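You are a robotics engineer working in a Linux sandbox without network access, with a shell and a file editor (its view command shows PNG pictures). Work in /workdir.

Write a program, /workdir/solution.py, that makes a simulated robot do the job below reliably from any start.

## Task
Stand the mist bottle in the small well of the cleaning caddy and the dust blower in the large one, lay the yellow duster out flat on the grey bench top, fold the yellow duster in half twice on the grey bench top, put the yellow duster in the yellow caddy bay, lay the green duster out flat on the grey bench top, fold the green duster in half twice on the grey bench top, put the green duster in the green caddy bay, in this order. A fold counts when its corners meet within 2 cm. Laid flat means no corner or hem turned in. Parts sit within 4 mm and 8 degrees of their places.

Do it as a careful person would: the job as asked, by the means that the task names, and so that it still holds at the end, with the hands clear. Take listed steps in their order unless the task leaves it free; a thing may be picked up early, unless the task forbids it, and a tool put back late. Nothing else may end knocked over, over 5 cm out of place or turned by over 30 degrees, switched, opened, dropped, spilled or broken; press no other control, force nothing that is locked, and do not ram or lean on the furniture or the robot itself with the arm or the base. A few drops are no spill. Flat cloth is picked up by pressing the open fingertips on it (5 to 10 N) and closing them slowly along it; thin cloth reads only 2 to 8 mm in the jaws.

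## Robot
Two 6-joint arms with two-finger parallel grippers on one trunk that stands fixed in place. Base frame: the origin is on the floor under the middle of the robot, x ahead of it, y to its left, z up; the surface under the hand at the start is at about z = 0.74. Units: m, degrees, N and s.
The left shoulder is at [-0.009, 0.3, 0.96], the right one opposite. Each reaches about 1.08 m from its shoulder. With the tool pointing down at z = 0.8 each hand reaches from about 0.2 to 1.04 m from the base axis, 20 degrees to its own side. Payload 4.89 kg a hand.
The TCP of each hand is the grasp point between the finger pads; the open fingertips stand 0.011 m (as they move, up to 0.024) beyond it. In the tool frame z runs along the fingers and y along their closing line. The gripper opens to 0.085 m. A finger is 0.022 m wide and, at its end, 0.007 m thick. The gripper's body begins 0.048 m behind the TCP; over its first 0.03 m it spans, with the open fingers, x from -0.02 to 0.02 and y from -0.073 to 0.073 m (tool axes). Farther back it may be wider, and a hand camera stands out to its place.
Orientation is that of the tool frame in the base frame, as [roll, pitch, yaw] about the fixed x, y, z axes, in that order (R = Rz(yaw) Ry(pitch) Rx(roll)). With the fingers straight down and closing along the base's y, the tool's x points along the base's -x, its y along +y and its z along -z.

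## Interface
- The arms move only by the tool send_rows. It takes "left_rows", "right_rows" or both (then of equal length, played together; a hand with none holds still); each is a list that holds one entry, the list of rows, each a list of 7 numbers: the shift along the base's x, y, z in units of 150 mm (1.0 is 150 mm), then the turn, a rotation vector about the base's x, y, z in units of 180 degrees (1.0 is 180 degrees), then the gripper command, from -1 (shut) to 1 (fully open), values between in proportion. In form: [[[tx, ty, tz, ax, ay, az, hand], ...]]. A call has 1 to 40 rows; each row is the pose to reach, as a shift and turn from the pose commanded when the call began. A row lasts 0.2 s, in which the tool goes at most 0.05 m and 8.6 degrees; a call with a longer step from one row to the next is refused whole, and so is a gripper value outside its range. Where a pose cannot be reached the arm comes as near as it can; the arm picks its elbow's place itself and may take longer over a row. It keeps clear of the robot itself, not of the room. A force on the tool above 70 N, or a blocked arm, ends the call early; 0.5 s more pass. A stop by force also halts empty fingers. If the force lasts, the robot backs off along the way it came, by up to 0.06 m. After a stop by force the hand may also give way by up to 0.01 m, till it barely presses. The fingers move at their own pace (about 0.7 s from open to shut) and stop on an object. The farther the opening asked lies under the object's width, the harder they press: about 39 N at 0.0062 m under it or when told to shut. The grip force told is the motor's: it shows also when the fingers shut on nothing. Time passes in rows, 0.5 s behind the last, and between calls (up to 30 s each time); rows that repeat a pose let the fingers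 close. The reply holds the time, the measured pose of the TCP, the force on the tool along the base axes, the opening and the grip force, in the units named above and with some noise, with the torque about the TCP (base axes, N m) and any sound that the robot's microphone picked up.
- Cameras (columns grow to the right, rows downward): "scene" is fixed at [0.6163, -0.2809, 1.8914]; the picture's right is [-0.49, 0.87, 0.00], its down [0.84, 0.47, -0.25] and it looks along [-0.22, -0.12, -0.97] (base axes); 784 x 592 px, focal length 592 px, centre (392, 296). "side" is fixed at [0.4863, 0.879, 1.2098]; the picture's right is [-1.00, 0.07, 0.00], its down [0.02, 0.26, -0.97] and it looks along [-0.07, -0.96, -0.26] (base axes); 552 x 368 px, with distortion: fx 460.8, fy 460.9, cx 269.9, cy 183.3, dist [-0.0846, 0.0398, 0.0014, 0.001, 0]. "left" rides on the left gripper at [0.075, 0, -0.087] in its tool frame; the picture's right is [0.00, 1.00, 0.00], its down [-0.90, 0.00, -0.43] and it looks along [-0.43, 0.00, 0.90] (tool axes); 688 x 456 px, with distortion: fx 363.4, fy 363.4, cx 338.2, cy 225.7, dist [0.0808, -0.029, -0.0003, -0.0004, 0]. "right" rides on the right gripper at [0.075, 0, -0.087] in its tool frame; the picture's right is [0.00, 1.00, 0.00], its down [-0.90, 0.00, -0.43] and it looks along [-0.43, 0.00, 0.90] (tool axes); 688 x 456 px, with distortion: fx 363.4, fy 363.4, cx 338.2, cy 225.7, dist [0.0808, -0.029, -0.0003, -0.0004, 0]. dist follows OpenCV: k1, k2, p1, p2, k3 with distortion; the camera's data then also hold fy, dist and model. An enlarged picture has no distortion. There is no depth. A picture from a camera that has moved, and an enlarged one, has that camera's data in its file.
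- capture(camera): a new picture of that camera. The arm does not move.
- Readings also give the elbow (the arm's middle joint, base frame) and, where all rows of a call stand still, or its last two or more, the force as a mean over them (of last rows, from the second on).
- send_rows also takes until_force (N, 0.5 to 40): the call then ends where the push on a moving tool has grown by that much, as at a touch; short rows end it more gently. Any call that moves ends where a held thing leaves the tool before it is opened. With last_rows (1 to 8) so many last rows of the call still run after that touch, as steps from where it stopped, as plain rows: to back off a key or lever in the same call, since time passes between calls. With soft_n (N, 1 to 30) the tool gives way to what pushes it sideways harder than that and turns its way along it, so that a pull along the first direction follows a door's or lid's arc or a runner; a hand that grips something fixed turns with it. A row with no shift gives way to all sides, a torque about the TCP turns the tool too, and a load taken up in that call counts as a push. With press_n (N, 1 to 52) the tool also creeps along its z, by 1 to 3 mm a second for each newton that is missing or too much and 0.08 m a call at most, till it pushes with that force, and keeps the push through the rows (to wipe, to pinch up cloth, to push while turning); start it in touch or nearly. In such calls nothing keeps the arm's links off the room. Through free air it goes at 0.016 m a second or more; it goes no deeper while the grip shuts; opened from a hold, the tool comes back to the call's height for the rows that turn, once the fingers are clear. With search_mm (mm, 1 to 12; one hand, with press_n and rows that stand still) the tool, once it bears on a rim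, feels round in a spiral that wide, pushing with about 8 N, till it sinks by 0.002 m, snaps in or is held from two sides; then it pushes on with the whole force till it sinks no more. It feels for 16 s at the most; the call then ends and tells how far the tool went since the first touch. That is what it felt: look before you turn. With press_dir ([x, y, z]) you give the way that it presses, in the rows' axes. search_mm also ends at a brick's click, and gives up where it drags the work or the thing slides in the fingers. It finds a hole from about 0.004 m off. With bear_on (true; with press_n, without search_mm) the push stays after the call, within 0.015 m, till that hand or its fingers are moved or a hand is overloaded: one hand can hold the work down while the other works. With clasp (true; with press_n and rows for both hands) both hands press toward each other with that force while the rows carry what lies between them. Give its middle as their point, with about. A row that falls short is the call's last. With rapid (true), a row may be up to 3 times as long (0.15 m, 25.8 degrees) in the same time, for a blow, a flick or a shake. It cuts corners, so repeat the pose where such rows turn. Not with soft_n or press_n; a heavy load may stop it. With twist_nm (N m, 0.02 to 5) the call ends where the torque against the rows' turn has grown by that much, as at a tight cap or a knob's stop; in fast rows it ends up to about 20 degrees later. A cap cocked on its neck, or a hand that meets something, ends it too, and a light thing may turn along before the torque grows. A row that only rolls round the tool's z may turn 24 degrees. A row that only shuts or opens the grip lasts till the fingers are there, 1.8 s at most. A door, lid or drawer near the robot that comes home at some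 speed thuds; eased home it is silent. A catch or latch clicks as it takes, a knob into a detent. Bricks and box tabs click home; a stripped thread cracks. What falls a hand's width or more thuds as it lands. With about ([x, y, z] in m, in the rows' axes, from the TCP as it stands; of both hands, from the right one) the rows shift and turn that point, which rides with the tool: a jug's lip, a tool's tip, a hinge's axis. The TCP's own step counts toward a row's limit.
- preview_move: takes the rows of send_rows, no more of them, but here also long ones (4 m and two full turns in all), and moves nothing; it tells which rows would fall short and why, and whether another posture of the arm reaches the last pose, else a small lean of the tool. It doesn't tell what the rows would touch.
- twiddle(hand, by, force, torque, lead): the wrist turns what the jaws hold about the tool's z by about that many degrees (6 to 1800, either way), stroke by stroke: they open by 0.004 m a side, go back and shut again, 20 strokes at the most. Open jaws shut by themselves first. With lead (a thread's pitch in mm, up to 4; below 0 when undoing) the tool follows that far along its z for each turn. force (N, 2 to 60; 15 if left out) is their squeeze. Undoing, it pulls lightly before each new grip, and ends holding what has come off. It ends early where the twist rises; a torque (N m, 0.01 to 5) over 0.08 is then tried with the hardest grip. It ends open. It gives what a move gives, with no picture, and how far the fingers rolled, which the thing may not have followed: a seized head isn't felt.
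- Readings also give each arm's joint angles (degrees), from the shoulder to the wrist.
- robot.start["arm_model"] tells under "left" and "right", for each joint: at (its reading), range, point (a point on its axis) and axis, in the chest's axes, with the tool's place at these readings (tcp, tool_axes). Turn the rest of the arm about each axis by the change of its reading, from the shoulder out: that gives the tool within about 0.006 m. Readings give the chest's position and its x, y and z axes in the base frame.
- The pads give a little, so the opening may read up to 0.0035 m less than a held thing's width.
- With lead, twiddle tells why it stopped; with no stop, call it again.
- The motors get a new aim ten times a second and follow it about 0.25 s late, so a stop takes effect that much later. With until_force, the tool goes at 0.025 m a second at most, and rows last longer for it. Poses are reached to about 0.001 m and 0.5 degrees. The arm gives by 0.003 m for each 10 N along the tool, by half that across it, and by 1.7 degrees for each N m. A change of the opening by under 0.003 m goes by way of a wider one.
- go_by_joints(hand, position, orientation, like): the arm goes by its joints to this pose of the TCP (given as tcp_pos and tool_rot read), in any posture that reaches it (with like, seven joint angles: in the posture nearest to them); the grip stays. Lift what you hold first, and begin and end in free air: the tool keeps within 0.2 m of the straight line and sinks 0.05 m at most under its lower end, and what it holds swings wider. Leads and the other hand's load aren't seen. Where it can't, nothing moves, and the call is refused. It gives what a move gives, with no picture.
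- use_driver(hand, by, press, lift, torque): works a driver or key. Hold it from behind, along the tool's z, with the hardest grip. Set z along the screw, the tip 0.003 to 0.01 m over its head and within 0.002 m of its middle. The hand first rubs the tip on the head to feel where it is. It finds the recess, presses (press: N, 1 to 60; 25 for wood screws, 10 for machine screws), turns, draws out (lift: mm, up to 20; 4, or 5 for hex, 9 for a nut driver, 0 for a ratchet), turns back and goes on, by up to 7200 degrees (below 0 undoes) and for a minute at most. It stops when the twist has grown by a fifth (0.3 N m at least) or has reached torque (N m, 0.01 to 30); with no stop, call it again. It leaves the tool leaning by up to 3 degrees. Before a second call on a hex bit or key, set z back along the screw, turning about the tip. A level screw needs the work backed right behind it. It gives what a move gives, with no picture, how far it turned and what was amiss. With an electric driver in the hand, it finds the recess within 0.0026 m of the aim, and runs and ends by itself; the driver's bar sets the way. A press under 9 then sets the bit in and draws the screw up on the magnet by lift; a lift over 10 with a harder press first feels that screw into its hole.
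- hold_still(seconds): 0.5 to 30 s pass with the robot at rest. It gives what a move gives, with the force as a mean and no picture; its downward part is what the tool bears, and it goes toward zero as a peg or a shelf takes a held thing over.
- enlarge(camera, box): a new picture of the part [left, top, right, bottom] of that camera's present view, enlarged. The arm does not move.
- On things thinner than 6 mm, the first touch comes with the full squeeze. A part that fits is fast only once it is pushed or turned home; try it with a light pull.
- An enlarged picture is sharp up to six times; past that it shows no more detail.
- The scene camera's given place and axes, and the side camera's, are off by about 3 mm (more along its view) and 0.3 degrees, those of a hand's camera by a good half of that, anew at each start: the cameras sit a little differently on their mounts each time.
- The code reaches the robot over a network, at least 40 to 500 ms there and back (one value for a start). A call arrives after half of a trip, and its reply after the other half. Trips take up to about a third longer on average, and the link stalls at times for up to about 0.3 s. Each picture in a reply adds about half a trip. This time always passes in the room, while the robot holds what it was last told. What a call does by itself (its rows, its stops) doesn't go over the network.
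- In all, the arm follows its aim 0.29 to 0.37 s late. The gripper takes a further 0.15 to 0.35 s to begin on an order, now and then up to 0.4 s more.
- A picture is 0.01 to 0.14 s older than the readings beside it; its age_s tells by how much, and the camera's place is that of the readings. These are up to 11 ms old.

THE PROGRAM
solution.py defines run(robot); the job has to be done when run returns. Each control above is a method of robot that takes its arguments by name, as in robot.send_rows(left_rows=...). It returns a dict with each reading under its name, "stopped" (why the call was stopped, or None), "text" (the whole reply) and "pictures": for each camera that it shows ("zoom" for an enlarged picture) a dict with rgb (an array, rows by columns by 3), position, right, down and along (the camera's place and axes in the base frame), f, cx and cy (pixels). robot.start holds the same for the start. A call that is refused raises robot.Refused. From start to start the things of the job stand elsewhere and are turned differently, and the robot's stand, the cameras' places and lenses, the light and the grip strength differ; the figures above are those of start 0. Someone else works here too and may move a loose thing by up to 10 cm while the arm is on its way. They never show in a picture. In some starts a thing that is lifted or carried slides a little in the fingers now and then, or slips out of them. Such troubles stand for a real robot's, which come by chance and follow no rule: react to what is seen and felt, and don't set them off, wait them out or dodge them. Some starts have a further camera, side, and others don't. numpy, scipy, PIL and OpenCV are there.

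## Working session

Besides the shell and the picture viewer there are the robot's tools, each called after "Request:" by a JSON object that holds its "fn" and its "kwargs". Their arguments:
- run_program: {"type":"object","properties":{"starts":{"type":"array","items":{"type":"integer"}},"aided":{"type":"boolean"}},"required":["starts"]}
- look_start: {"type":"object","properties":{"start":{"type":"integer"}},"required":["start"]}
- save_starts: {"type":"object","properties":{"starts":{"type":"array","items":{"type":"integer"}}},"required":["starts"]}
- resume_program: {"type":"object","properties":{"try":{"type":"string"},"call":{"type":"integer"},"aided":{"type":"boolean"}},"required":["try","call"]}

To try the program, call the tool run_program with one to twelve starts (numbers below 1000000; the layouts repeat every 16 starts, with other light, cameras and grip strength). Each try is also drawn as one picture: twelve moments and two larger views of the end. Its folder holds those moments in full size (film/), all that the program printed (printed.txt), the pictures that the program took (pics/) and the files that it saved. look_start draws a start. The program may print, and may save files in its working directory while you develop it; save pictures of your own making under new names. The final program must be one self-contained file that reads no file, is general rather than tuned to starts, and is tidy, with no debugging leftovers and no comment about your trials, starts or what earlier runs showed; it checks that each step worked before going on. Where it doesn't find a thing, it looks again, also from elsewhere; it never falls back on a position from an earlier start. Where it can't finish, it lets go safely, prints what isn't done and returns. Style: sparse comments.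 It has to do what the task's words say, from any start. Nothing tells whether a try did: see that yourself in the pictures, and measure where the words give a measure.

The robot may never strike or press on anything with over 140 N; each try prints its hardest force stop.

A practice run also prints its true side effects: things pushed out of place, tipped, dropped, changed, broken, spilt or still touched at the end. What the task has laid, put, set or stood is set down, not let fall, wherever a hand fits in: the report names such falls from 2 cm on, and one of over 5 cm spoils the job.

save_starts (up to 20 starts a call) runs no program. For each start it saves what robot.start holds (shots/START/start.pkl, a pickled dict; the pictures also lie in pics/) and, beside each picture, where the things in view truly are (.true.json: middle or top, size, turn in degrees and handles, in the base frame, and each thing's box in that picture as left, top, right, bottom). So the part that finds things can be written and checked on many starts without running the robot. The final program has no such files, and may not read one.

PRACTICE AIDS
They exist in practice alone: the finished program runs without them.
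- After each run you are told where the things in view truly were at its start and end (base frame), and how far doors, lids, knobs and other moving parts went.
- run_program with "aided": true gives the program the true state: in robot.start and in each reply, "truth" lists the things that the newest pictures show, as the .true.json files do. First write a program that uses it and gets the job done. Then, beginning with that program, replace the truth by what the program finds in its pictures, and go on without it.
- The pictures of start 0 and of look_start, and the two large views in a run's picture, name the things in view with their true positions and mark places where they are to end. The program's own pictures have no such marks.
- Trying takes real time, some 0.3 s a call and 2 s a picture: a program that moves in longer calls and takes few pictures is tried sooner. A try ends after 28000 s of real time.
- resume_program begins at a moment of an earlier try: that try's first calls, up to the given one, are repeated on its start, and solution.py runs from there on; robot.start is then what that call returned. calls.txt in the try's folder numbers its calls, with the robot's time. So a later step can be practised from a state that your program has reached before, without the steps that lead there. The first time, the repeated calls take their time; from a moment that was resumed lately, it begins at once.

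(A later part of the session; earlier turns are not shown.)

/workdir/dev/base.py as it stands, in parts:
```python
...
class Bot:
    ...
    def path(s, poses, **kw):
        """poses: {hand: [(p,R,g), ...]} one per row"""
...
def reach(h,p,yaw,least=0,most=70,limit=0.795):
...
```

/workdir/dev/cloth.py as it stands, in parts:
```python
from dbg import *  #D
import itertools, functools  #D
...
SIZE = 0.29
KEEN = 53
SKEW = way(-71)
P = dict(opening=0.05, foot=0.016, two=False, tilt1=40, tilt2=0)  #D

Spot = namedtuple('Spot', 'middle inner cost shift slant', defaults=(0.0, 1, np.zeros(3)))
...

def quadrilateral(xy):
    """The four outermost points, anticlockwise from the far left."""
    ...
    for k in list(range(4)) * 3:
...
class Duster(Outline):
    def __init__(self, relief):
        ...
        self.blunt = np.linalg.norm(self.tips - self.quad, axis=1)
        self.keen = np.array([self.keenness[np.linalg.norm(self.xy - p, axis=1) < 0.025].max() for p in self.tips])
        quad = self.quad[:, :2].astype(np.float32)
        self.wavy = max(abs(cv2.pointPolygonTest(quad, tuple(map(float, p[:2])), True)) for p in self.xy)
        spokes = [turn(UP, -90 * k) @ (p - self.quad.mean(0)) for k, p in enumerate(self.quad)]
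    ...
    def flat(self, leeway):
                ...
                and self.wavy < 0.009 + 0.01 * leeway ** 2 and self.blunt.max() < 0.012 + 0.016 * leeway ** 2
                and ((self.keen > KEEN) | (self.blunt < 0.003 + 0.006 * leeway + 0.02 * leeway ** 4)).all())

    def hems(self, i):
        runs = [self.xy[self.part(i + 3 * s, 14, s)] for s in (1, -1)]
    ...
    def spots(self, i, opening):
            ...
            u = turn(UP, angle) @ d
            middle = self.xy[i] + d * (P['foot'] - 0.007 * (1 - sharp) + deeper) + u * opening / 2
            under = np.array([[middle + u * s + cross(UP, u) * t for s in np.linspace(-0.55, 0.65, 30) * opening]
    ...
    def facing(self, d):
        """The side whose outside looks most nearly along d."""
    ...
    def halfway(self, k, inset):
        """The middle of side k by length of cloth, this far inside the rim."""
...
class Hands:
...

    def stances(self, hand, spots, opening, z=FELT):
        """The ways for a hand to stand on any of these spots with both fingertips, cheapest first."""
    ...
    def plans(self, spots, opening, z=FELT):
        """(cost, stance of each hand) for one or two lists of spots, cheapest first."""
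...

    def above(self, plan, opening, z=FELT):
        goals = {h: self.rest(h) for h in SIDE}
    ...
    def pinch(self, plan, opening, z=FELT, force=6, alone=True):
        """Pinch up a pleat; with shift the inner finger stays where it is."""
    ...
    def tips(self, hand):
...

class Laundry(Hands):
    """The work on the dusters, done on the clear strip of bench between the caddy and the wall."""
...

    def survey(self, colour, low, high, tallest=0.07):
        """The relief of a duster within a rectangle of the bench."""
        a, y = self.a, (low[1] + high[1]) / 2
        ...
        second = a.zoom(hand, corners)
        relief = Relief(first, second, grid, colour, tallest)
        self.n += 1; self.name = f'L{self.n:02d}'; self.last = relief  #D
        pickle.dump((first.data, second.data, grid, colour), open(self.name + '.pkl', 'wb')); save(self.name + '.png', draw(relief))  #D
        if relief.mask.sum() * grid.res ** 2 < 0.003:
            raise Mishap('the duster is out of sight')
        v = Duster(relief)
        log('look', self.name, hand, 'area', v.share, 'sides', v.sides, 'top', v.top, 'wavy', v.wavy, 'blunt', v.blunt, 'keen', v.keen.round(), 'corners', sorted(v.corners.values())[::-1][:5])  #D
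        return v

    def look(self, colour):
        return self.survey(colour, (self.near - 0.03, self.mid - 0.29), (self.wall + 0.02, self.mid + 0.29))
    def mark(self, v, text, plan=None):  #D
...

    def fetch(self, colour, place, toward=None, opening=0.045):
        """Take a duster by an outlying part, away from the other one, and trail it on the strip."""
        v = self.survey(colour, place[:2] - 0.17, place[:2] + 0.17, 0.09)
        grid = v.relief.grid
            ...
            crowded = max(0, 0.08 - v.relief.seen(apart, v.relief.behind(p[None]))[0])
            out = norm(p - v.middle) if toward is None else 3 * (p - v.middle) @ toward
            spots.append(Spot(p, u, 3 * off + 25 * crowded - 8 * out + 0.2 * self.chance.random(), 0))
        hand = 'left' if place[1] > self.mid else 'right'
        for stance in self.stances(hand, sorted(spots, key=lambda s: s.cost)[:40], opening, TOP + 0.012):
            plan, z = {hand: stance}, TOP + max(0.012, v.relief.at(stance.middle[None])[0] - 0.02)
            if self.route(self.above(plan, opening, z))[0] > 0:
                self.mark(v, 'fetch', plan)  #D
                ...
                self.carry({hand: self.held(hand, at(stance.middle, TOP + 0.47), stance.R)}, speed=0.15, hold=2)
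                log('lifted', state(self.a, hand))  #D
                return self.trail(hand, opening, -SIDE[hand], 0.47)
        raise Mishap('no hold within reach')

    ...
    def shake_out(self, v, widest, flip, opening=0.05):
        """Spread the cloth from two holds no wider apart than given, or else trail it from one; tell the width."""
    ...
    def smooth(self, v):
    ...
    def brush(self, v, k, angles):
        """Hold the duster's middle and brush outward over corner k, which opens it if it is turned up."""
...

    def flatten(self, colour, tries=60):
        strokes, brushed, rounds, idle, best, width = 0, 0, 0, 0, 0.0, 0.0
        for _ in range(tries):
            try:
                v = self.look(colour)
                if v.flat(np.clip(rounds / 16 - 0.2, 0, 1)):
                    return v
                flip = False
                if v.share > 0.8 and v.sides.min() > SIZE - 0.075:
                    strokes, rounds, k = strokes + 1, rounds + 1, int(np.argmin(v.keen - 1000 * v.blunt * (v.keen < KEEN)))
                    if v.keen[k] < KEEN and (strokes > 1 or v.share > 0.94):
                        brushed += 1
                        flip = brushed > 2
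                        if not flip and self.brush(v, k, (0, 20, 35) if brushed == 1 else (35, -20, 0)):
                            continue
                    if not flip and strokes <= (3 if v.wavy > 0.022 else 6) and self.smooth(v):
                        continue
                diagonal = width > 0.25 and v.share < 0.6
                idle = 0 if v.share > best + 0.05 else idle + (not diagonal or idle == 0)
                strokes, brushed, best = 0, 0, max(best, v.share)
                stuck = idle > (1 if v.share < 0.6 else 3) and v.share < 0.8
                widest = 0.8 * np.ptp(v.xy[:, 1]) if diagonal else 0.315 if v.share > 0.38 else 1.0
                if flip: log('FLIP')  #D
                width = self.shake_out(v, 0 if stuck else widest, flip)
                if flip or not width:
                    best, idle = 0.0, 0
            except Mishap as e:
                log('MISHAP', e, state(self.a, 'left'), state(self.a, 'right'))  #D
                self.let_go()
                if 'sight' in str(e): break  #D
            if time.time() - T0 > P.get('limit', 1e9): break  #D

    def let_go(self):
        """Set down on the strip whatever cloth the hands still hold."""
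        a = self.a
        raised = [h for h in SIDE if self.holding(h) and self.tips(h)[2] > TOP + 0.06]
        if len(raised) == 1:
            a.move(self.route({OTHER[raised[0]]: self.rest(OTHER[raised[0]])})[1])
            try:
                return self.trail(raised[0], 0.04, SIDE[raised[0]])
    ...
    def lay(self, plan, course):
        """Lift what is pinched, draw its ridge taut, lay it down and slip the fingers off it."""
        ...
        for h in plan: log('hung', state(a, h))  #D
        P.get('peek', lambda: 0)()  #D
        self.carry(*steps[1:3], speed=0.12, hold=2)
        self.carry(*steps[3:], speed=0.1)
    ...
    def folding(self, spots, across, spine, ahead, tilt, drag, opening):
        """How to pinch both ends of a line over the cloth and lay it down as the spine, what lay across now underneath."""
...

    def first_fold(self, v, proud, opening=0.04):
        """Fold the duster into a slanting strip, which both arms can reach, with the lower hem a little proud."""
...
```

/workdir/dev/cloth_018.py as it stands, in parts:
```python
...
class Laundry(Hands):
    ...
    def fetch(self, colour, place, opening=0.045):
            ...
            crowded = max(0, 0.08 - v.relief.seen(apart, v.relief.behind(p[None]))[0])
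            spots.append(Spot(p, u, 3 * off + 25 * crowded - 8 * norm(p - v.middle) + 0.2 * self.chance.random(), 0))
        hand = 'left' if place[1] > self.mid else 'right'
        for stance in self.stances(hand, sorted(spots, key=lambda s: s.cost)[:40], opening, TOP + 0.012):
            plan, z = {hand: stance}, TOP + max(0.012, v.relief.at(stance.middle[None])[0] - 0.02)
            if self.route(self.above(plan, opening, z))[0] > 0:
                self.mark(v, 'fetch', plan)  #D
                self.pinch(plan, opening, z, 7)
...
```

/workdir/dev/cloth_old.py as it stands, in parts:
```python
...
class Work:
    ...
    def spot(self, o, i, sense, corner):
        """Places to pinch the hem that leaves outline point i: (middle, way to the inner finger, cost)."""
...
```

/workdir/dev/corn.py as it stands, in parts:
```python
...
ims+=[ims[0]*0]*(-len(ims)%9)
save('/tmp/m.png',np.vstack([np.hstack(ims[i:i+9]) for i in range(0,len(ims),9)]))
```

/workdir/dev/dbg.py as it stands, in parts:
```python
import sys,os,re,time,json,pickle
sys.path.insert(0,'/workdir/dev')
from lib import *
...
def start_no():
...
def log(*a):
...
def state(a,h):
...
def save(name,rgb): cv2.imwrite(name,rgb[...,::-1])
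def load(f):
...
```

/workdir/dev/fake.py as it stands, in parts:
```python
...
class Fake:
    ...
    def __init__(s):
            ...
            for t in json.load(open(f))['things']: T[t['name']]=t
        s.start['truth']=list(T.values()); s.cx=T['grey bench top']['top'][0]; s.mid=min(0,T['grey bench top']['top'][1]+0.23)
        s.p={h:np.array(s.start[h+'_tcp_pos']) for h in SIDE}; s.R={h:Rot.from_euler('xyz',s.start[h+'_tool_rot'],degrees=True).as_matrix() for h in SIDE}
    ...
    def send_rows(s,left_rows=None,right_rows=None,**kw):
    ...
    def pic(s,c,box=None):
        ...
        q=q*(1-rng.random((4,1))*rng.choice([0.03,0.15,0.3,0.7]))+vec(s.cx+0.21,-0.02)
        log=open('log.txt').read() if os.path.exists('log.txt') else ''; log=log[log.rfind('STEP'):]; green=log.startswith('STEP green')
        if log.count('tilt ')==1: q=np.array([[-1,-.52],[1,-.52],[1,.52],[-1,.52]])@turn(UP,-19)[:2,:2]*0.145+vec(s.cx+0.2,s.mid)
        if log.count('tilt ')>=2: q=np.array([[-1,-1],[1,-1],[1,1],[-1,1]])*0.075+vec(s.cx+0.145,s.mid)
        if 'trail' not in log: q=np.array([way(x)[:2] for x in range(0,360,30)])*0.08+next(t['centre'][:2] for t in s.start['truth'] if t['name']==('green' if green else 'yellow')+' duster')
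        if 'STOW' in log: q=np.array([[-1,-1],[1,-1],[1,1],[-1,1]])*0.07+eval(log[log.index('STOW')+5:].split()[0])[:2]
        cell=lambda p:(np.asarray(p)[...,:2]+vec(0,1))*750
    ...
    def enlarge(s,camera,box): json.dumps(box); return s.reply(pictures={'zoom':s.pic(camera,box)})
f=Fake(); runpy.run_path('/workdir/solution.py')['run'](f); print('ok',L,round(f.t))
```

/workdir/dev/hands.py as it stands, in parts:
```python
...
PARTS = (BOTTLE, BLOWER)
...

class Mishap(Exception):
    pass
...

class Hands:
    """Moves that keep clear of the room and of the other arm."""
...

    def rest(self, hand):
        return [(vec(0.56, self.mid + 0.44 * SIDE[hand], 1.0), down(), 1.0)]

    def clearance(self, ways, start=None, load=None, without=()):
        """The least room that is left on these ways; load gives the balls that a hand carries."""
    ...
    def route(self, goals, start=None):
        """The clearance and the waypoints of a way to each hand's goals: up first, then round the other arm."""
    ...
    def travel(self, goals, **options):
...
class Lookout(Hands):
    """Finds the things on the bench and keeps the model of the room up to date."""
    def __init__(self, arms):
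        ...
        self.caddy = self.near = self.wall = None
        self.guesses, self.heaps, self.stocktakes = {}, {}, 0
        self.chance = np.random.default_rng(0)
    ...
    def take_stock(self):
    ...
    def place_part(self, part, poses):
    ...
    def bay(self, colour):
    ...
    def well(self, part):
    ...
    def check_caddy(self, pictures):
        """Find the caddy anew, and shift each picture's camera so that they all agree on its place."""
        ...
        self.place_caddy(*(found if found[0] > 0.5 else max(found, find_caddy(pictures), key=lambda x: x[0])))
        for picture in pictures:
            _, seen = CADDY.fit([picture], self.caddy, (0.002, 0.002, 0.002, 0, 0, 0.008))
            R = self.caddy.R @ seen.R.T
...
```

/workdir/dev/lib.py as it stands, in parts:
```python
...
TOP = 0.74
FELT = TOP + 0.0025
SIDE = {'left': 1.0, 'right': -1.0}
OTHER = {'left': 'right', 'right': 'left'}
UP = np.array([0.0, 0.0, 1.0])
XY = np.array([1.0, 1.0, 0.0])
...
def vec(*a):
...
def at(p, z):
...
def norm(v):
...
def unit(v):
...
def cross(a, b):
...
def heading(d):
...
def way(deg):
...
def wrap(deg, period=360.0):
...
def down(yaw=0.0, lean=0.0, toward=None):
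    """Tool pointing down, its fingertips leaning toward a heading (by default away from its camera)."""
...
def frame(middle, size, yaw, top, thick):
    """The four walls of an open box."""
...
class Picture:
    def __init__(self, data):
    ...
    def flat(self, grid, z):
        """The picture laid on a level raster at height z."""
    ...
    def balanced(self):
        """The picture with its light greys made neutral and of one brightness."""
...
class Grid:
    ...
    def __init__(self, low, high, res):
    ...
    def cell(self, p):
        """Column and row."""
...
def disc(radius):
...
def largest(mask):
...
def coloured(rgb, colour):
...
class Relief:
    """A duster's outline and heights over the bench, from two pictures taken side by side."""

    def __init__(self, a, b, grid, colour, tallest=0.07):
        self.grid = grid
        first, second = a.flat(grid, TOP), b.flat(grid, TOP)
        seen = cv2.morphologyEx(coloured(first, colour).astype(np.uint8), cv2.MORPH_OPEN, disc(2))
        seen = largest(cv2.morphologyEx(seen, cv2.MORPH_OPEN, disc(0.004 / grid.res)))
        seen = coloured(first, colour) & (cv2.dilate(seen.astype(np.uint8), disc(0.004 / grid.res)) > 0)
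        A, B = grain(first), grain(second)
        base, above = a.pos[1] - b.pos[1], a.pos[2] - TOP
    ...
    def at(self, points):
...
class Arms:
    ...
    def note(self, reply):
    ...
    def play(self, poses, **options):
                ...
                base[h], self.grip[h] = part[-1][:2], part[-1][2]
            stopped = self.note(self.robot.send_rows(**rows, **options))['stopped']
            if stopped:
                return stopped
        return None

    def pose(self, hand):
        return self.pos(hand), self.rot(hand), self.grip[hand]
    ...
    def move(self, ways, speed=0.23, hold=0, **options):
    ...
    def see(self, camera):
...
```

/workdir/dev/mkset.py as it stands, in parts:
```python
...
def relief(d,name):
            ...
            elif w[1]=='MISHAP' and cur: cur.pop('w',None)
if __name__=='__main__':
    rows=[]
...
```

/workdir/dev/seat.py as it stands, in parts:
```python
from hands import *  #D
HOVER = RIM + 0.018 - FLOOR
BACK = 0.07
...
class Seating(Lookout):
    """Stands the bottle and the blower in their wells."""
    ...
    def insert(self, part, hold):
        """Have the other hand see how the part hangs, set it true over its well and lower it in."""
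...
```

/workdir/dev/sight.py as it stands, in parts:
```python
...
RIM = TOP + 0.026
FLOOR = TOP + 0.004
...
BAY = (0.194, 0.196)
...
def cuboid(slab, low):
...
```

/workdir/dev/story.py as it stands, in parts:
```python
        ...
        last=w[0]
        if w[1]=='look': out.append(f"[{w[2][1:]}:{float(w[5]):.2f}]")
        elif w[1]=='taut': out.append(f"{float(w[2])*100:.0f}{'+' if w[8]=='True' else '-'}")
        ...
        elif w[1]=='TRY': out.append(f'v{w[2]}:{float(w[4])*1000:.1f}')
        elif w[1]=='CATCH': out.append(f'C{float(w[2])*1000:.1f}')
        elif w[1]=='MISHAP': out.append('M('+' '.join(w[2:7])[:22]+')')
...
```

```bash
cd /workdir; python3 - <<'E'
s=open('dev/cloth.py').read()
def cut(a,b,new=''):
    global s
    i=s.index(a); j=s.index(b,i) if b else len(s); s=s[:i]+new+s[j:]
def sub(a,b):
    global s
    assert s.count(a)==1,(a,s.count(a)); s=s.replace(a,b)
cut('from dbg import','SIZE =','from hands import *  #D\n')
sub("P = dict(opening=0.05, foot=0.016, two=False, tilt1=40, tilt2=0)  #D","P = dict(tilt2=25, limit=1e9)  #D")
sub("P['foot']","0.016")
cut('class Mishap','def quadrilateral')
cut('class Hands:','    def stances','''class Pinching(Lookout):
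    """The pinches that work cloth."""

''')
cut('    def rest(self, hand):\n        return [(vec(0.62, 0.34','    def above')
sub('''    def hems(self, i):''','''    def measured(self, spine):
        """How far each point of the rim lies along, and in from, the side that faces this way."""
        k = self.facing(spine)
        along = unit(self.quad[(k + 1) % 4] - self.quad[k])
        return (self.xy - self.quad[k]) @ along, (self.xy - self.quad[k]) @ cross(UP, along)

    def strip_gap(self):
        """How far apart the corners lie after one fold: what one layer is too long, the other is too short."""
        s, d = self.measured(SKEW)
        ends = [d[s < s.min() + 0.04].max(), d[s > s.max() - 0.04].max()]
        if min(ends) < 0.125 or np.ptp(s) < SIZE - 0.025 or self.share < 0.43 or self.top > 0.03:
            return 1.0
        return float(np.hypot(max(0, 2 * max(ends) + 0.004 - SIZE), max(0, np.ptp(s[d > 0.11]) - SIZE)))

    def stack_gap(self):
        """The same after two folds."""
        s, d = self.measured(way(180))
        if d.max() < 0.12 or self.share < 0.205 or self.top > 0.05:
            return 1.0
        return float(np.hypot(max(0, 2 * d.max() + 0.006 - SIZE), max(0, 1.3 * (np.ptp(s[d > 0.7 * d.max()]) + 0.002 - SIZE / 2))))

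    def hems(self, i):''')
cut('class Laundry(Hands)','    def survey','''class Laundry(Pinching):
    """The work on the dusters, done on the clear strip of bench between the caddy and the wall."""
    astray = True
    n = 0  #D

''')
sub('''def survey(self, colour, low, high, tallest=0.07):
        """The relief of a duster within a rectangle of the bench."""''','''def survey(self, colour, low, high, tallest=0.07):
        """The relief of a duster within a rectangle of the bench, told apart from the bay's walls."""''')
sub("relief = Relief(first, second, grid, colour, tallest)","relief = Relief(first, second, grid, colour, tallest, self.walls(colour, first.pos, grid))")
sub("""            raise Mishap('the duster is out of sight')
""","""            self.astray = True
            raise Mishap('the duster is out of sight')
""")
sub("'corners', sorted(v.corners.values())[::-1][:5])","'gaps', v.strip_gap(), v.stack_gap())")
sub("pickle.dump((first.data, second.data, grid, colour),","pickle.dump((first.data, second.data, grid, colour, self.caddy),")
sub('''    def look(self, colour):''','''    def walls(self, colour, eye, grid):
        """Where the walls of a bay show in a raster of the bench."""
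        mask = np.zeros(grid.shape, np.uint8)
        for wall in frame(self.bay(colour), BAY, heading(self.caddy.R[:, 0]), RIM, 0.004):
            points = cuboid(wall, FLOOR)
            cells = grid.cell(points + (points - eye) * points[:, 2:] / (eye[2] - TOP - points[:, 2:]))
            cv2.fillConvexPoly(mask, cv2.convexHull(cells.round().astype(np.int32)), 1)
        return cv2.dilate(mask, disc(2)) > 0

    def watch_caddy(self):
        """Find the caddy anew from right above it."""
        self.travel({'right': [(at(self.caddy.p + vec(-0.04, -0.03, 0), 1.135), down(), 1.0)], 'left': self.rest('left')}, hold=2)
        self.check_caddy([self.a.see('right').balanced()])

    def look(self, colour):''')
sub('''    def fetch(self, colour, place, toward=None, opening=0.045):
        """Take a duster by an outlying part, away from the other one, and trail it on the strip."""
''','''    def fetch(self, colour, opening=0.045):
        """Find a duster, take it by an outlying part, away from the other one, and trail it on the strip."""
        self.take_stock()
        place = self.heaps[colour]
        if place is None:
            raise Mishap('the duster is out of sight')
''')
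sub('''            out = norm(p - v.middle) if toward is None else 3 * (p - v.middle) @ toward
            spots.append(Spot(p, u, 3 * off + 25 * crowded - 8 * out + 0.2 * self.chance.random(), 0))
        hand = 'left' if place[1] > self.mid else 'right'
        for stance in self.stances(hand, sorted(spots, key=lambda s: s.cost)[:40], opening, TOP + 0.012):
            plan, z = {hand: stance}, TOP + max(0.012, v.relief.at(stance.middle[None])[0] - 0.02)
''','''            spots.append(Spot(p, u, 3 * off + 25 * crowded - 8 * norm(p - v.middle) + 0.2 * self.chance.random(), 0))
        spots.sort(key=lambda spot: spot.cost)
        for _, plan in itertools.chain(*(self.plans([spots[i:i + 30]], opening, TOP + 0.012) for i in range(0, len(spots), 30))):
            (hand, stance), = plan.items()
            z = TOP + max(0.012, v.relief.at(stance.middle[None])[0] - 0.02)
''')
sub("itertools.chain(*(self.plans([spots[i:i + 30]], opening, TOP + 0.012) for i in range(0, len(spots), 30)))","itertools.chain.from_iterable(self.plans([spots[i:i + 30]], opening, TOP + 0.012) for i in range(0, len(spots), 30))")
sub('''                log('lifted', state(self.a, hand))  #D
''','''                log('lifted', state(self.a, hand))  #D
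                self.astray = False
''')
cut('    def flatten(','    def let_go','''    def flatten(self, colour, tries=60):
        """Work the duster till it lies flat; give the look that shows it so."""
        strokes, brushed, rounds, idle, mishaps, best, width = 0, 0, 0, 0, 0, 0.0, 0.0
        for _ in range(tries):
            if time.time() - T0 > P['limit']: raise TimeoutError  #D
            try:
                if self.astray:
                    self.fetch(colour)
                v = self.look(colour)
                if v.flat(np.clip(rounds / 16 - 0.1, 0, 1)):
                    return v
                flip = False
                if v.share > 0.8 and v.sides.min() > SIZE - 0.075:
                    strokes, rounds, k = strokes + 1, rounds + 1, int(np.argmax(v.turned))
                    if v.turned[k] > 0.011 and (strokes > 1 or v.share > 0.94):
                        brushed += 1
                        flip = brushed > 2
                        if not flip and self.brush(v, k, (0, 20, 35) if brushed == 1 else (35, -20, 0)):
                            continue
                    if not flip and strokes <= (3 if v.wavy > 0.022 else 6) and self.smooth(v):
                        continue
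                diagonal = width > 0.25 and v.share < 0.6
                idle = 0 if v.share > best + 0.05 else idle + (not diagonal or idle == 0)
                strokes, brushed, best = 0, 0, max(best, v.share)
                stuck = idle > (1 if v.share < 0.6 else 3) and v.share < 0.8
                widest = 0.8 * np.ptp(v.xy[:, 1]) if diagonal else 0.315 if v.share > 0.38 else 1.0
                if flip: log('FLIP')  #D
                width, mishaps = self.shake_out(v, 0 if stuck else widest, flip), 0
                if flip or not width:
                    best, idle = 0.0, 0
            except Mishap as e:  #D
                log('MISHAP', e, state(self.a, 'left'), state(self.a, 'right'))  #D
            #F except Mishap:
                self.let_go()
                mishaps += 1
                self.astray |= mishaps % 3 == 0
        return None

''')
sub('''        self.keen = np.array([self.keenness[np.linalg.norm(self.xy - p, axis=1) < 0.025].max() for p in self.tips])
''','''        self.keen = np.array([self.keenness[np.linalg.norm(self.xy - p, axis=1) < 0.025].max() for p in self.tips])
        self.turned = self.blunt * (self.keen < KEEN)
''')
sub("and ((self.keen > KEEN) | (self.blunt < 0.003 + 0.006 * leeway + 0.02 * leeway ** 4)).all())","and self.turned.max() < 0.011 + 0.012 * leeway ** 4)")
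sub("        P.get('peek', lambda: 0)()  #D\n","")
cut('    def first_fold(',None,'''    def first_fold(self, v, opening=0.04):
        """Fold the duster into a slanting strip, which both arms can reach."""
        k = v.facing(way(0))
        ends = [v.halfway(k + j, 0.014) for j in (1, 3)]
        across = unit(cross(ends[0] - ends[1], UP))
        plan, course = self.folding([Spot(p - across * 0.002, across, 0, 0) for p in ends], across,
                                    vec(self.near + 0.17, self.mid, 0) + SKEW * 0.07, SKEW, 20, 0.07, opening)
        self.mark(v, 'fold', plan); log('FOLD', 1)  #D
        self.pinch(plan, opening, force=9)
        self.lay(plan, course)

    def second_fold(self, v, opening=0.07):
        """Fold the strip; only a wide pinch takes both layers at its open side."""
        k = v.facing(SKEW)
        spine, edge = v.halfway(k, 0.0), v.halfway(k + 2, 0.0)
        u = unit(spine - edge)
        across = cross(u, UP)
        spots = [Spot(spine - u * 0.011 - across * 0.005, across, 0, 0, -u * 0.13), Spot(edge + u * 0.014 - across * 0.005, across, 0, 0)]
        plan, course = self.folding(spots, across, vec(self.near + 0.075, self.mid, 0), way(180), P['tilt2'], 0.05, opening)
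        self.mark(v, 'fold', plan); log('FOLD', 2)  #D
        self.pinch(plan, opening, force=7)
        log('CATCH', self.a.width('left'), self.a.width('right'))  #D
        self.lay(plan, course)
        self.watch_caddy()

    def stow(self, colour, v, opening=0.065):
        """Take the folded duster by its spine and lay it in its bay."""
        k, z = v.facing(way(180)), FELT + 0.006
        inner, ahead = cross(UP, unit(v.quad[(k + 1) % 4] - v.quad[k])), -self.caddy.R[:, 0]
        course = functools.partial(self.laying, spin=wrap(heading(-ahead) - heading(inner)), spine=self.bay(colour) + ahead * 0.042,
                                   ahead=ahead, length=0.11, tilt=0, drag=0, z=TOP + 0.01)
        for _, plan in self.plans([[Spot(v.halfway(k, inset), inner, 20 * inset) for inset in (0.02, 0.028)]], opening, z):
            (hand, _), = plan.items()
            steps = course(plan)
            if (self.clearance({hand: [step[hand] for step in steps]}, {OTHER[hand]: self.rest(OTHER[hand])[0], **steps[0]}) > 0
                    and self.route(self.above(plan, opening, z))[0] > 0):
                self.mark(v, 'stow', plan); log('STOW', {h: (s.yaw, s.lean) for h, s in plan.items()})  #D
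                self.pinch(plan, opening, z, force=9)
                self.lay({hand: plan[hand]._replace(middle=self.tips(hand) * XY)}, course)
                self.astray = True
                return
        raise Mishap('no hold within reach')

    def stowed(self, colour, limit):
        """Whether the duster lies folded within its bay."""
        self.watch_caddy()
        middle = self.bay(colour)
        v = self.survey(colour, middle[:2] - 0.13, middle[:2] + 0.13)
        beyond = np.abs((v.relief.grid.points(FLOOR) - middle) @ self.caddy.R).max(2) > BAY[0] / 2
        spilt = (v.relief.patches & beyond).sum() * v.relief.grid.res ** 2
        log('INBAY', v.stack_gap(), spilt, (v.middle - middle)[:2])  #D
        return v.stack_gap() < limit and spilt < 0.0004

    def fold_and_stow(self, colour, v, limit):
        """Take a flat duster through the steps, each only if the look before it shows the last one done."""
        for step, ready in ((self.first_fold, lambda v: v.flat(1)), (self.second_fold, lambda v: v.strip_gap() < limit),
                            (functools.partial(self.stow, colour), lambda v: v.stack_gap() < limit)):
            for tries_left in (2, 1, 0):
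                seen, v = v or self.look(colour), None
                if not ready(seen):
                    log('REDO', seen.strip_gap(), seen.stack_gap())  #D
                    return False
                try:
                    step(seen)
                    break
                except Mishap as e:  #D
                    log('MISHAP', e, state(self.a, 'left'), state(self.a, 'right'))  #D
                #F except Mishap:
                    self.let_go()
                    if not tries_left:
                        return False
        return self.stowed(colour, limit)

    def launder(self, colour, tries=8):
        """Tell whether the duster could be laid flat, folded twice and put in its bay."""
        self.astray = True
        for n in range(tries):
            v = self.flatten(colour)
            try:
                if v and self.fold_and_stow(colour, v, P['gap'] + 0.001 * n):
                    return True
            except Mishap as e:  #D
                log('MISHAP', e, state(self.a, 'left'), state(self.a, 'right'))  #D
            #F except Mishap:
                self.let_go()
        return False
''')
sub("limit=1e9)","limit=1e9, gap=0.02)")
open('dev/cloth.py','w').write(s)

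s=open('dev/lib.py').read()
sub("""    def __init__(self, a, b, grid, colour, tallest=0.07):""","""    def __init__(self, a, b, grid, colour, tallest, hidden):""")
sub("""        seen = cv2.morphologyEx(coloured(first, colour).astype(np.uint8), cv2.MORPH_OPEN, disc(2))
        seen = largest(cv2.morphologyEx(seen, cv2.MORPH_OPEN, disc(0.004 / grid.res)))
        seen = coloured(first, colour) & (cv2.dilate(seen.astype(np.uint8), disc(0.004 / grid.res)) > 0)
""","""        tinted = coloured(first, colour) & ~hidden
        self.patches = cv2.morphologyEx(tinted.astype(np.uint8), cv2.MORPH_OPEN, disc(0.004 / grid.res)) > 0
        seen = tinted & (cv2.dilate(largest(self.patches).astype(np.uint8), disc(0.004 / grid.res)) > 0)
""")
sub("""            stopped = self.note(self.robot.send_rows(**rows, **options))['stopped']
""","""            try:
                stopped = self.note(self.robot.send_rows(**rows, **options))['stopped']
            except self.robot.Refused as refusal:
                stopped = str(refusal)
                print('REFUSED', stopped)  #D
""")
open('dev/lib.py','w').write(s)
s=open('dev/hands.py').read()
sub("self.guesses, self.heaps, self.stocktakes = {}, {}, 0","self.guesses, self.heaps, self.stocktakes = {part: [] for part in PARTS}, {}, 0")
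sub("        for picture in pictures:\n            _, seen","        for picture in pictures if len(pictures) > 1 else ():\n            _, seen")
open('dev/hands.py','w').write(s)
E
cat > /tmp/t12.py <<'E'
import sys,os,pickle; sys.path.insert(0,'/workdir/dev'); os.chdir('/tmp')
from cloth import *
def V(run,s,l):
    d=pickle.load(open(f'/workdir/runs/{run}_start{s}/L{int(l):02d}.pkl','rb'))
    return Duster(Relief(Picture(d[0]),Picture(d[1]),d[2],d[3],0.07,np.zeros(d[2].shape,bool)))
if __name__=='__main__':
  ims=[]
  for x in sys.argv[2:]:
    run,s,ls=x.split(':')
    for l in ls.split(','):
        v=V(run,s,l); strip=v.share>0.38; S,D=v.measured(SKEW if strip else way(180)); g=v.strip_gap() if strip else v.stack_gap()
        n=420 if strip else 270; im=cv2.getRectSubPix(np.ascontiguousarray(v.relief.rgb),(n,n),tuple(map(float,v.relief.grid.cell(v.middle+(v.middle-v.relief.eye)*XY*0.02)))); im=cv2.resize(im,(270,270))
        for i,t in enumerate([f'{s}:{l} g{g*1000:.0f} d{D.max()*1000:.0f} s{np.ptp(S[D>0.7*D.max()])*1000:.0f}',f'a{v.share:.3f} t{v.top*1000:.0f}']): cv2.putText(im,t,(3,14+248*i),0,0.5,(255,0,0),1)
        cv2.line(im,(240,265),(240+int(0.02/0.0008*270/n),265),(255,0,0),2); ims.append(im)
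  c=int(sys.argv[1]); ims+=[ims[0]*0]*(-len(ims)%c); save('/tmp/m.png',np.vstack([np.hstack(ims[i:i+c]) for i in range(0,len(ims),c)]))
E
python3 /tmp/t12.py 7 019:112:15 019:116:22 019:125:10 019:126:20 019:130:8 019:131:26 019:141:18,30 019:124:12 019:140:18 020:146:13,7 020:148:17,11 020:156:19,13 020:158:15,9 020:150:12,6 020:151:7 020:147:14 020:157:6 019:126:14 019:130:6 018:83:5 018:84:8 018:98:26
```

```text
(no output)
```

View /tmp/m.png

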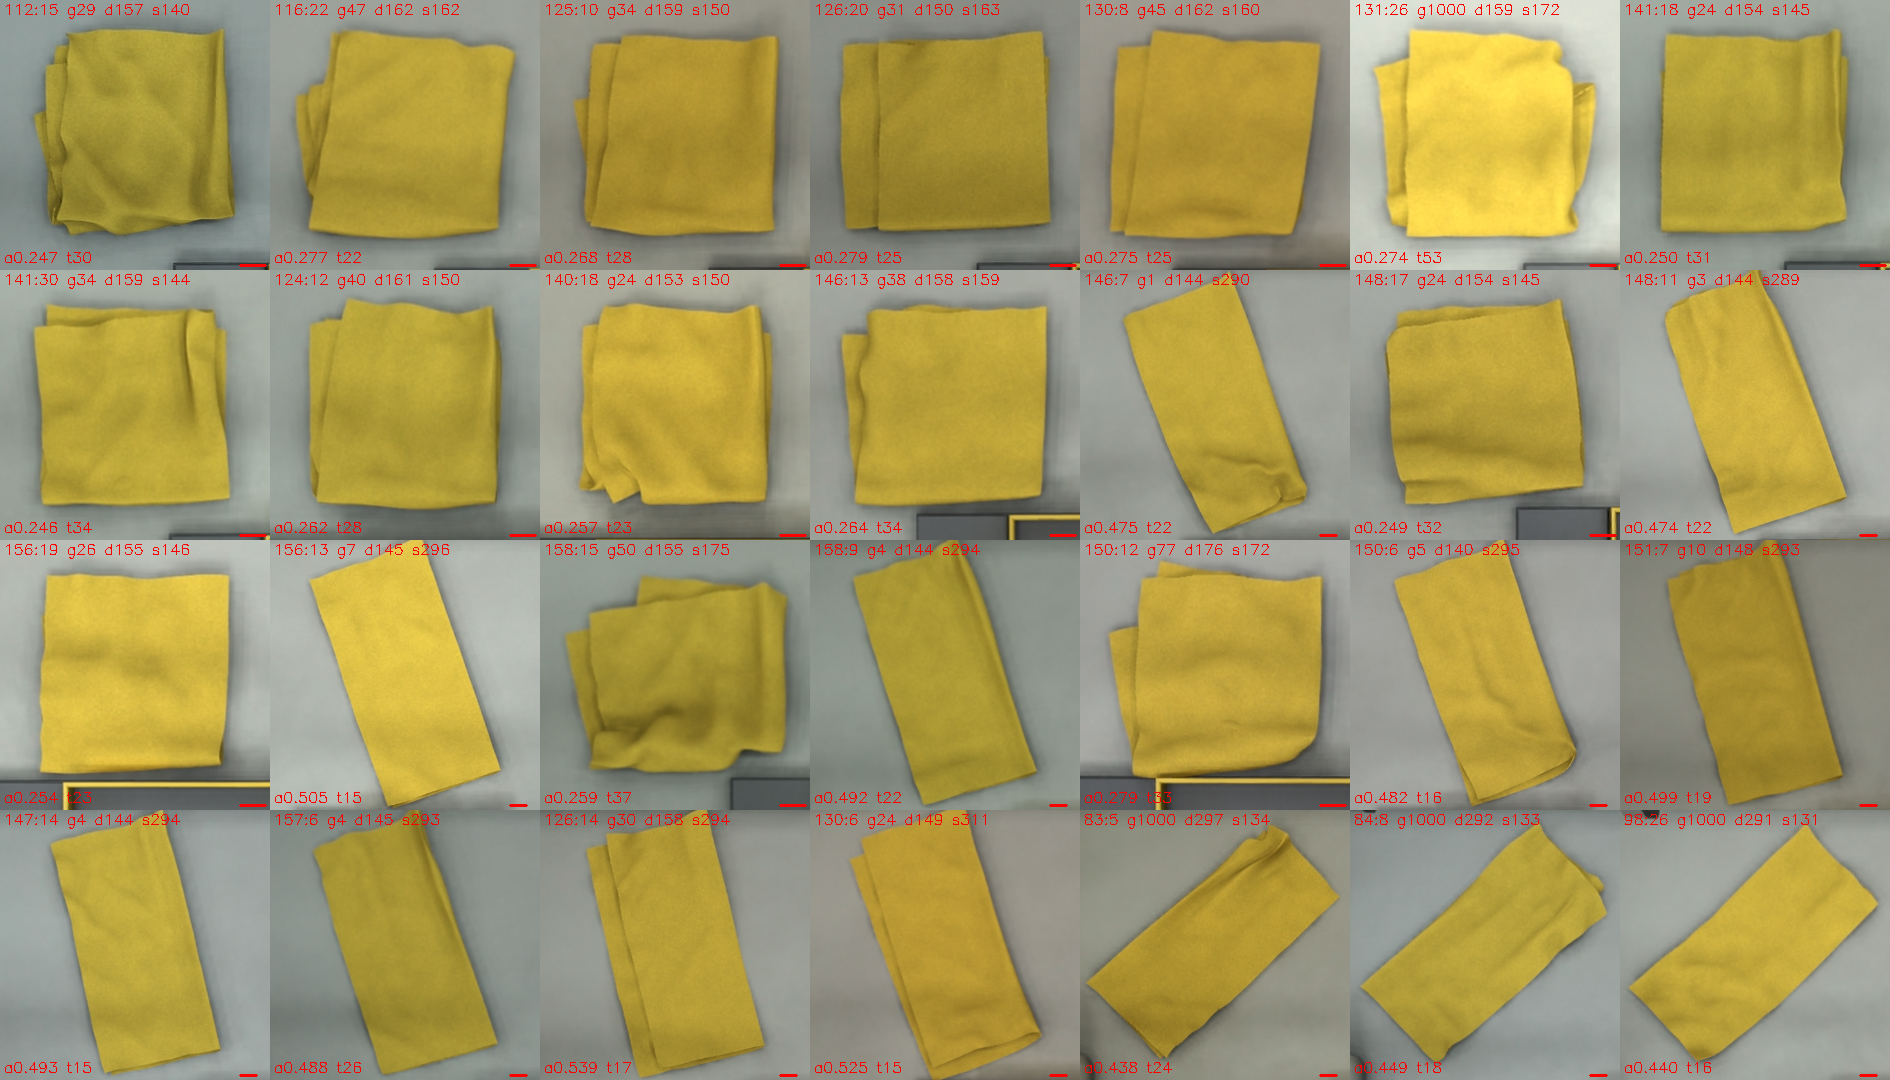

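```bash
cd /workdir; sed -i 's/- across \* 0.005/- across * 0.009/g' dev/cloth.py; cat > dev/job.py <<'E'
from seat import *  #D
from cloth import *  #D


class Job(Seating, Laundry):
    def steps(self):
        """What is to be done, in order; each step tells whether it worked."""
        for part in PARTS:
            yield f'standing the {part.name} in its well', functools.partial(self.seat, part)
        for colour in BAYS:
            yield f'laying out, folding and stowing the {colour} duster', functools.partial(self.launder, colour)
        for part in PARTS:
            yield f'the last check of the {part.name}', functools.partial(self.seat, part)

    def withdraw(self):
        self.let_go()
        self.a.move(self.route({h: self.rest(h) for h in SIDE})[1])


@guarded  #D
def run(robot):
    job = Job(Arms(robot))
    steps = list(job.steps())
    try:
        while steps:
            log('STEP', steps[0][0].split()[-2 if 'duster' in steps[0][0] else -1 if 'last' in steps[0][0] else 3])  #D
            if not steps[0][1]():
                break
            steps.pop(0)
    finally:
        job.withdraw()
        log('END', len(steps))  #D
        for name, _ in steps:
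            print('Not done:', name)
E
cat > solution.py <<'E'
import sys; sys.path.insert(0,'/workdir/dev')
from job import *
import job
P.update(tilt2=(25,40)[start_no()//16%2], gap=0.03, limit=3000)
E
python3 - <<'E'
s=open('/workdir/dev/fake.py').read()
s=s.replace("log=log[log.rfind('STEP'):]; green=log.startswith('STEP green')","log=log[log.rfind('STEP'):]; green=log.startswith('STEP green'); log=log[max(0,log.rfind('REDO')):]")
s=s.replace("vec(s.cx+0.145,s.mid)","vec(s.cx+0.15,s.mid)").replace("*0.075+","*0.0725+").replace("[[-1,-.52],[1,-.52],[1,.52],[-1,.52]]","[[-1,-.5],[1,-.5],[1,.5],[-1,.5]]")
s=s.replace("eval(log[log.index('STOW')+5:].split()[0])[:2]","vec(s.cx-0.16+(-0.0965 if green else 0.0965),s.cy+0.035)")
s=s.replace("s.cx=T['grey bench top']['top'][0];","s.cx,s.cy=T['grey bench top']['top'][:2];")
s=s.replace("f=Fake();","""import job,hands
S=[Picture(d).balanced() for d in pickle.load(open(f'/workdir/dev/data/O{L%16}.pkl','rb'))]
_ov=hands.Lookout.overview
hands.Lookout.overview=lambda s:(_ov(s),S)[1]; hands.Lookout.check_caddy=lambda s,p:0
_ts=hands.Lookout.take_stock
def ts(s):
    _ts(s)
    for part in job.PARTS: s.place_part(part,[job.Pose(s.well(part),np.eye(3))])
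hands.Lookout.take_stock=ts; job.Seating.seat=lambda s,p:True
f=Fake();""")
open('/workdir/dev/fake.py','w').write(s)
s=open('/workdir/dev/story.py').read()
s=s.replace("elif w[1]=='CATCH': out.append(f'C{float(w[2])*1000:.1f}')","""elif w[1]=='CATCH': out.append(f'C{float(w[2])*1000:.1f}/{float(w[3])*1000:.1f}')
        elif w[1]=='INBAY': out.append(f'BAY{float(w[2])*1000:.0f}/{float(w[3])*1e4:.0f}')
        elif w[1] in('END','REDO','searched','shift'): out.append(w[1]+(w[2] if w[1]=='END' else ''))
        elif w[1]=='plan': out.append('p')
        elif w[1]=='in': out.append('i')""")
s=s.replace("""out.append(f"[{w[2][1:]}:{float(w[5]):.2f}]")""","""
            g=min(map(float,w[-2:])) if 'gaps' in w else 1
            if out and out[-1].startswith(('FOLD1','C')) and g<1: g=float(w[-2 if out[-1]=='FOLD1' else -1]); out.append(f"[{w[2][1:]}:{float(w[5]):.2f} g{g*1000:.0f}]")
            else: out.append(f"[{w[2][1:]}:{float(w[5]):.2f}]")""")
open('/workdir/dev/story.py','w').write(s)
E
(timeout 500 python3 dev/fake.py 12 2>&1 | tail -8 &  timeout 500 python3 dev/fake.py 3 2>&1 | tail -8; wait); for l in 12 3; do grep -v "pressed\|pinched\|option\|stock\|caddy\|tub\|landed\|laid" /tmp/fake/000_start$l/log.txt | cut -c1-150 | tail -32; done
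```

```text
ok 12 444
  far right [ 0.984 -0.16   0.797] 0.822 -27
ok 3 1843
[272|29|c150] hung right [0.8286, -0.0602, 0.9034] [-180.0, 8.0, -69.6] F[0, 0, 0] w=0.0034 ff=40
[272|29|c150] hung left [0.7831, 0.0623, 0.9035] [-180.0, 8.0, 110.3] F[0, 0, 0] w=0.0034 ff=40
[288|31|c160] look L11 right area 0.2427 sides [0.145,0.146,0.145,0.145] top 0.00436 wavy 0.02458 blunt [0.001,0.001,0.001,0.] keen [82.,78.,77.,80.] 
[288|31|c160] STOW {left:(-89.99 0)}
[300|31|c166] hung left [0.7269, -0.0018, 0.9137] [-180.0, -0.0, 90.0] F[0, 0, 0] w=0.0034 ff=40
[315|32|c176] look L12 right area 0.2348 sides [0.141,0.14,0.14,0.141] top 0.00399 wavy 0.0007551 blunt [0.001,0.001,0.001,0.001] keen [75.,73.,79.,79
[315|32|c176] INBAY 0 0 [0.002,0.]
[315|32|c176] STEP green
[325|40|c186] look L13 right area 0.2291 sides [0.153,0.152,0.153,0.152] top 0.004388 wavy 0.02011 blunt [0.029,0.027,0.028,0.027] keen [29.,24.,25.,2
[338|42|c192] lifted right [0.4129, -0.4329, 1.2336] [-180.0, 0.0, 151.4] F[0, 0, 0] w=0.0034 ff=40
[338|42|c192] trail right 1
[349|43|c198] look L14 right area 0.9637 sides [0.286,0.284,0.283,0.284] top 0.004988 wavy 0.00848 blunt [0.001,0.001,0.,0.002] keen [80.,76.,79.,75.]
[349|44|c198] tilt 20 -0.09083 {left:(90.92 0) right:(90.92 0)} (72 72 72 74)
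[349|44|c198] FOLD 1
[364|44|c205] tauten 0.003003 0
[364|44|c205] hung left [0.8029, 0.1096, 0.9187] [-180.0, -0.0, -89.1] F[0, 0, 0] w=0.0034 ff=40
[364|44|c205] hung right [0.8071, -0.1497, 0.9187] [180.0, -0.0, -89.0] F[0, 0, 0] w=0.0034 ff=40
[379|45|c213] look L15 right area 0.5017 sides [0.29,0.146,0.289,0.146] top 0.005291 wavy 0.002092 blunt [0.001,0.001,0.002,0.001] keen [78.,83.,74.,7
[379|46|c213] tilt 25 0.1667 {right:(-249.9 8) left:(-69.87 8)} (20 32 20 32)
[379|46|c213] FOLD 2
[390|47|c218] CATCH 0.0034 0.0034
[394|47|c220] tauten 0.002973 0
[394|47|c220] hung right [0.8282, -0.0605, 0.9035] [180.0, 8.0, -69.9] F[0, 0, 0] w=0.0034 ff=40
[394|47|c220] hung left [0.7833, 0.0622, 0.9035] [-180.0, 8.0, 110.1] F[0, 0, 0] w=0.0034 ff=40
[410|48|c230] look L16 right area 0.2455 sides [0.146,0.145,0.145,0.146] top 0.006215 wavy 0.02762 blunt [0.001,0.001,0.001,0.001] keen [74.,78.,68.,7
[410|48|c230] STOW {left:(89.97 0)}
[423|48|c236] hung left [0.7269, -0.002, 0.9137] [-180.0, -0.0, -90.1] F[0, 0, 0] w=0.0034 ff=40
[440|49|c246] look L17 right area 0.2338 sides [0.14,0.14,0.14,0.14] top 0.005128 wavy 0.0008455 blunt [0.001,0.001,0.001,0.001] keen [75.,76.,76.,73.
[440|49|c246] INBAY 0 0 [0.001,-0.]
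[440|49|c246] STEP bottle
[440|49|c246] STEP blower
[444|49|c248] END 0
[1589|141|c893] taut 0.2138 pull 0 spin -2.432 away False 0.0034 0.0034
[1605|142|c904] look L65 right area 0.7686 sides [0.26,0.251,0.257,0.267] top 0.004409 wavy 0.03626 blunt [0.006,0.001,0.001,0.001] keen [19.,75.,75.,
[1623|143|c911] taut 0.1817 pull 0 spin -4.925 away False 0.0034 0.0034
[1639|144|c922] look L66 right area 0.631 sides [0.232,0.226,0.239,0.246] top 0.004546 wavy 0.04277 blunt [0.003,0.001,0.002,0.] keen [81.,76.,74.,69.
[1657|145|c929] taut 0.1728 pull 0 spin 4.077 away False 0.0034 0.0034
[1674|146|c940] look L67 right area 0.8922 sides [0.287,0.288,0.29,0.29] top 0.004126 wavy 0.04694 blunt [0.004,0.001,0.001,0.002] keen [20.,77.,76.,6
[1682|147|c945] drawn [[0.007,-0.,0.],[-0.007,0.002,0.]] left [0.9711, 0.0992, 0.7731] [180.0, 16.0, 178.4] F[0, 0, 0] w=0.0034 ff=40 right [0.7161, 0
[1688|147|c950] look L68 right area 0.7748 sides [0.228,0.263,0.264,0.273] top 0.004386 wavy 0.03895 blunt [0.001,0.001,0.001,0.006] keen [6.,81.,74.,
[1706|148|c957] taut 0.1962 pull 0 spin -6.061 away False 0.0034 0.0034
[1722|149|c968] look L69 right area 0.6192 sides [0.223,0.238,0.236,0.223] top 0.004581 wavy 0.02659 blunt [0.001,0.,0.001,0.002] keen [79.,80.,85.,67
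[1731|149|c973] trail right -1
[1747|150|c982] look L70 right area 0.9798 sides [0.288,0.285,0.288,0.289] top 0.003955 wavy 0.009651 blunt [0.002,0.001,0.,0.001] keen [80.,73.,76.,7
[1747|153|c982] tilt 20 0.8333 {left:(-89.72 8) right:(90.28 0)} (72 78 71 74)
[1747|153|c982] FOLD 1
[1761|153|c989] tauten 0.003 0
[1761|153|c989] hung left [0.8549, 0.1124, 0.9185] [180.0, 8.0, 90.3] F[0, 0, 0] w=0.0034 ff=40
[1761|153|c989] hung right [0.8562, -0.1526, 0.9187] [180.0, -0.0, -89.8] F[0, 0, 0] w=0.0034 ff=40
[1778|155|c997] look L71 right area 0.4996 sides [0.29,0.145,0.29,0.145] top 0.005701 wavy 0.003925 blunt [0.,0.001,0.001,0.001] keen [85.,76.,77.,69.
[1778|156|c997] tilt 25 1.1 {right:(-250 8) left:(-70.04 8)} (21 32 24 32)
[1778|156|c997] FOLD 2
[1789|156|c1002] CATCH 0.0034 0.0034
[1793|156|c1004] tauten 0.002973 0
[1793|156|c1004] hung right [0.8775, -0.1077, 0.9035] [180.0, 8.0, -70.1] F[0, 0, 0] w=0.0034 ff=40
[1793|156|c1004] hung left [0.8333, 0.0144, 0.9035] [-180.0, 8.0, 110.0] F[0, 0, 0] w=0.0034 ff=40
[1809|158|c1014] look L72 right area 0.2299 sides [0.111,0.145,0.151,0.151] top 0.007182 wavy 0.02597 blunt [0.001,0.001,0.002,0.006] keen [79.,76.,73
[1809|158|c1014] STOW {left:(89.41 0)}
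[1821|158|c1020] hung left [0.7775, -0.0492, 0.9137] [180.0, -0.0, -90.6] F[0, 0, 0] w=0.0034 ff=40
[1839|159|c1030] look L73 right area 0.2346 sides [0.141,0.14,0.141,0.141] top 0.004326 wavy 0.0006604 blunt [0.001,0.001,0.001,0.001] keen [81.,76.,8
[1839|159|c1030] INBAY 0 0 [0.001,0.]
[1839|159|c1030] STEP bottle
[1839|159|c1030] STEP blower
[1843|159|c1032] END 0
```

```bash
cd /workdir; python3 -c "
import cv2,numpy as np
a=[cv2.imread(f'/tmp/fake/000_start12/L{n}.png') for n in (11,12)]
a=[cv2.resize(x,(int(x.shape[1]*330/x.shape[0]),330)) for x in a]
cv2.imwrite('/tmp/m.png',np.hstack(a))"
```

```text
(no output)
```

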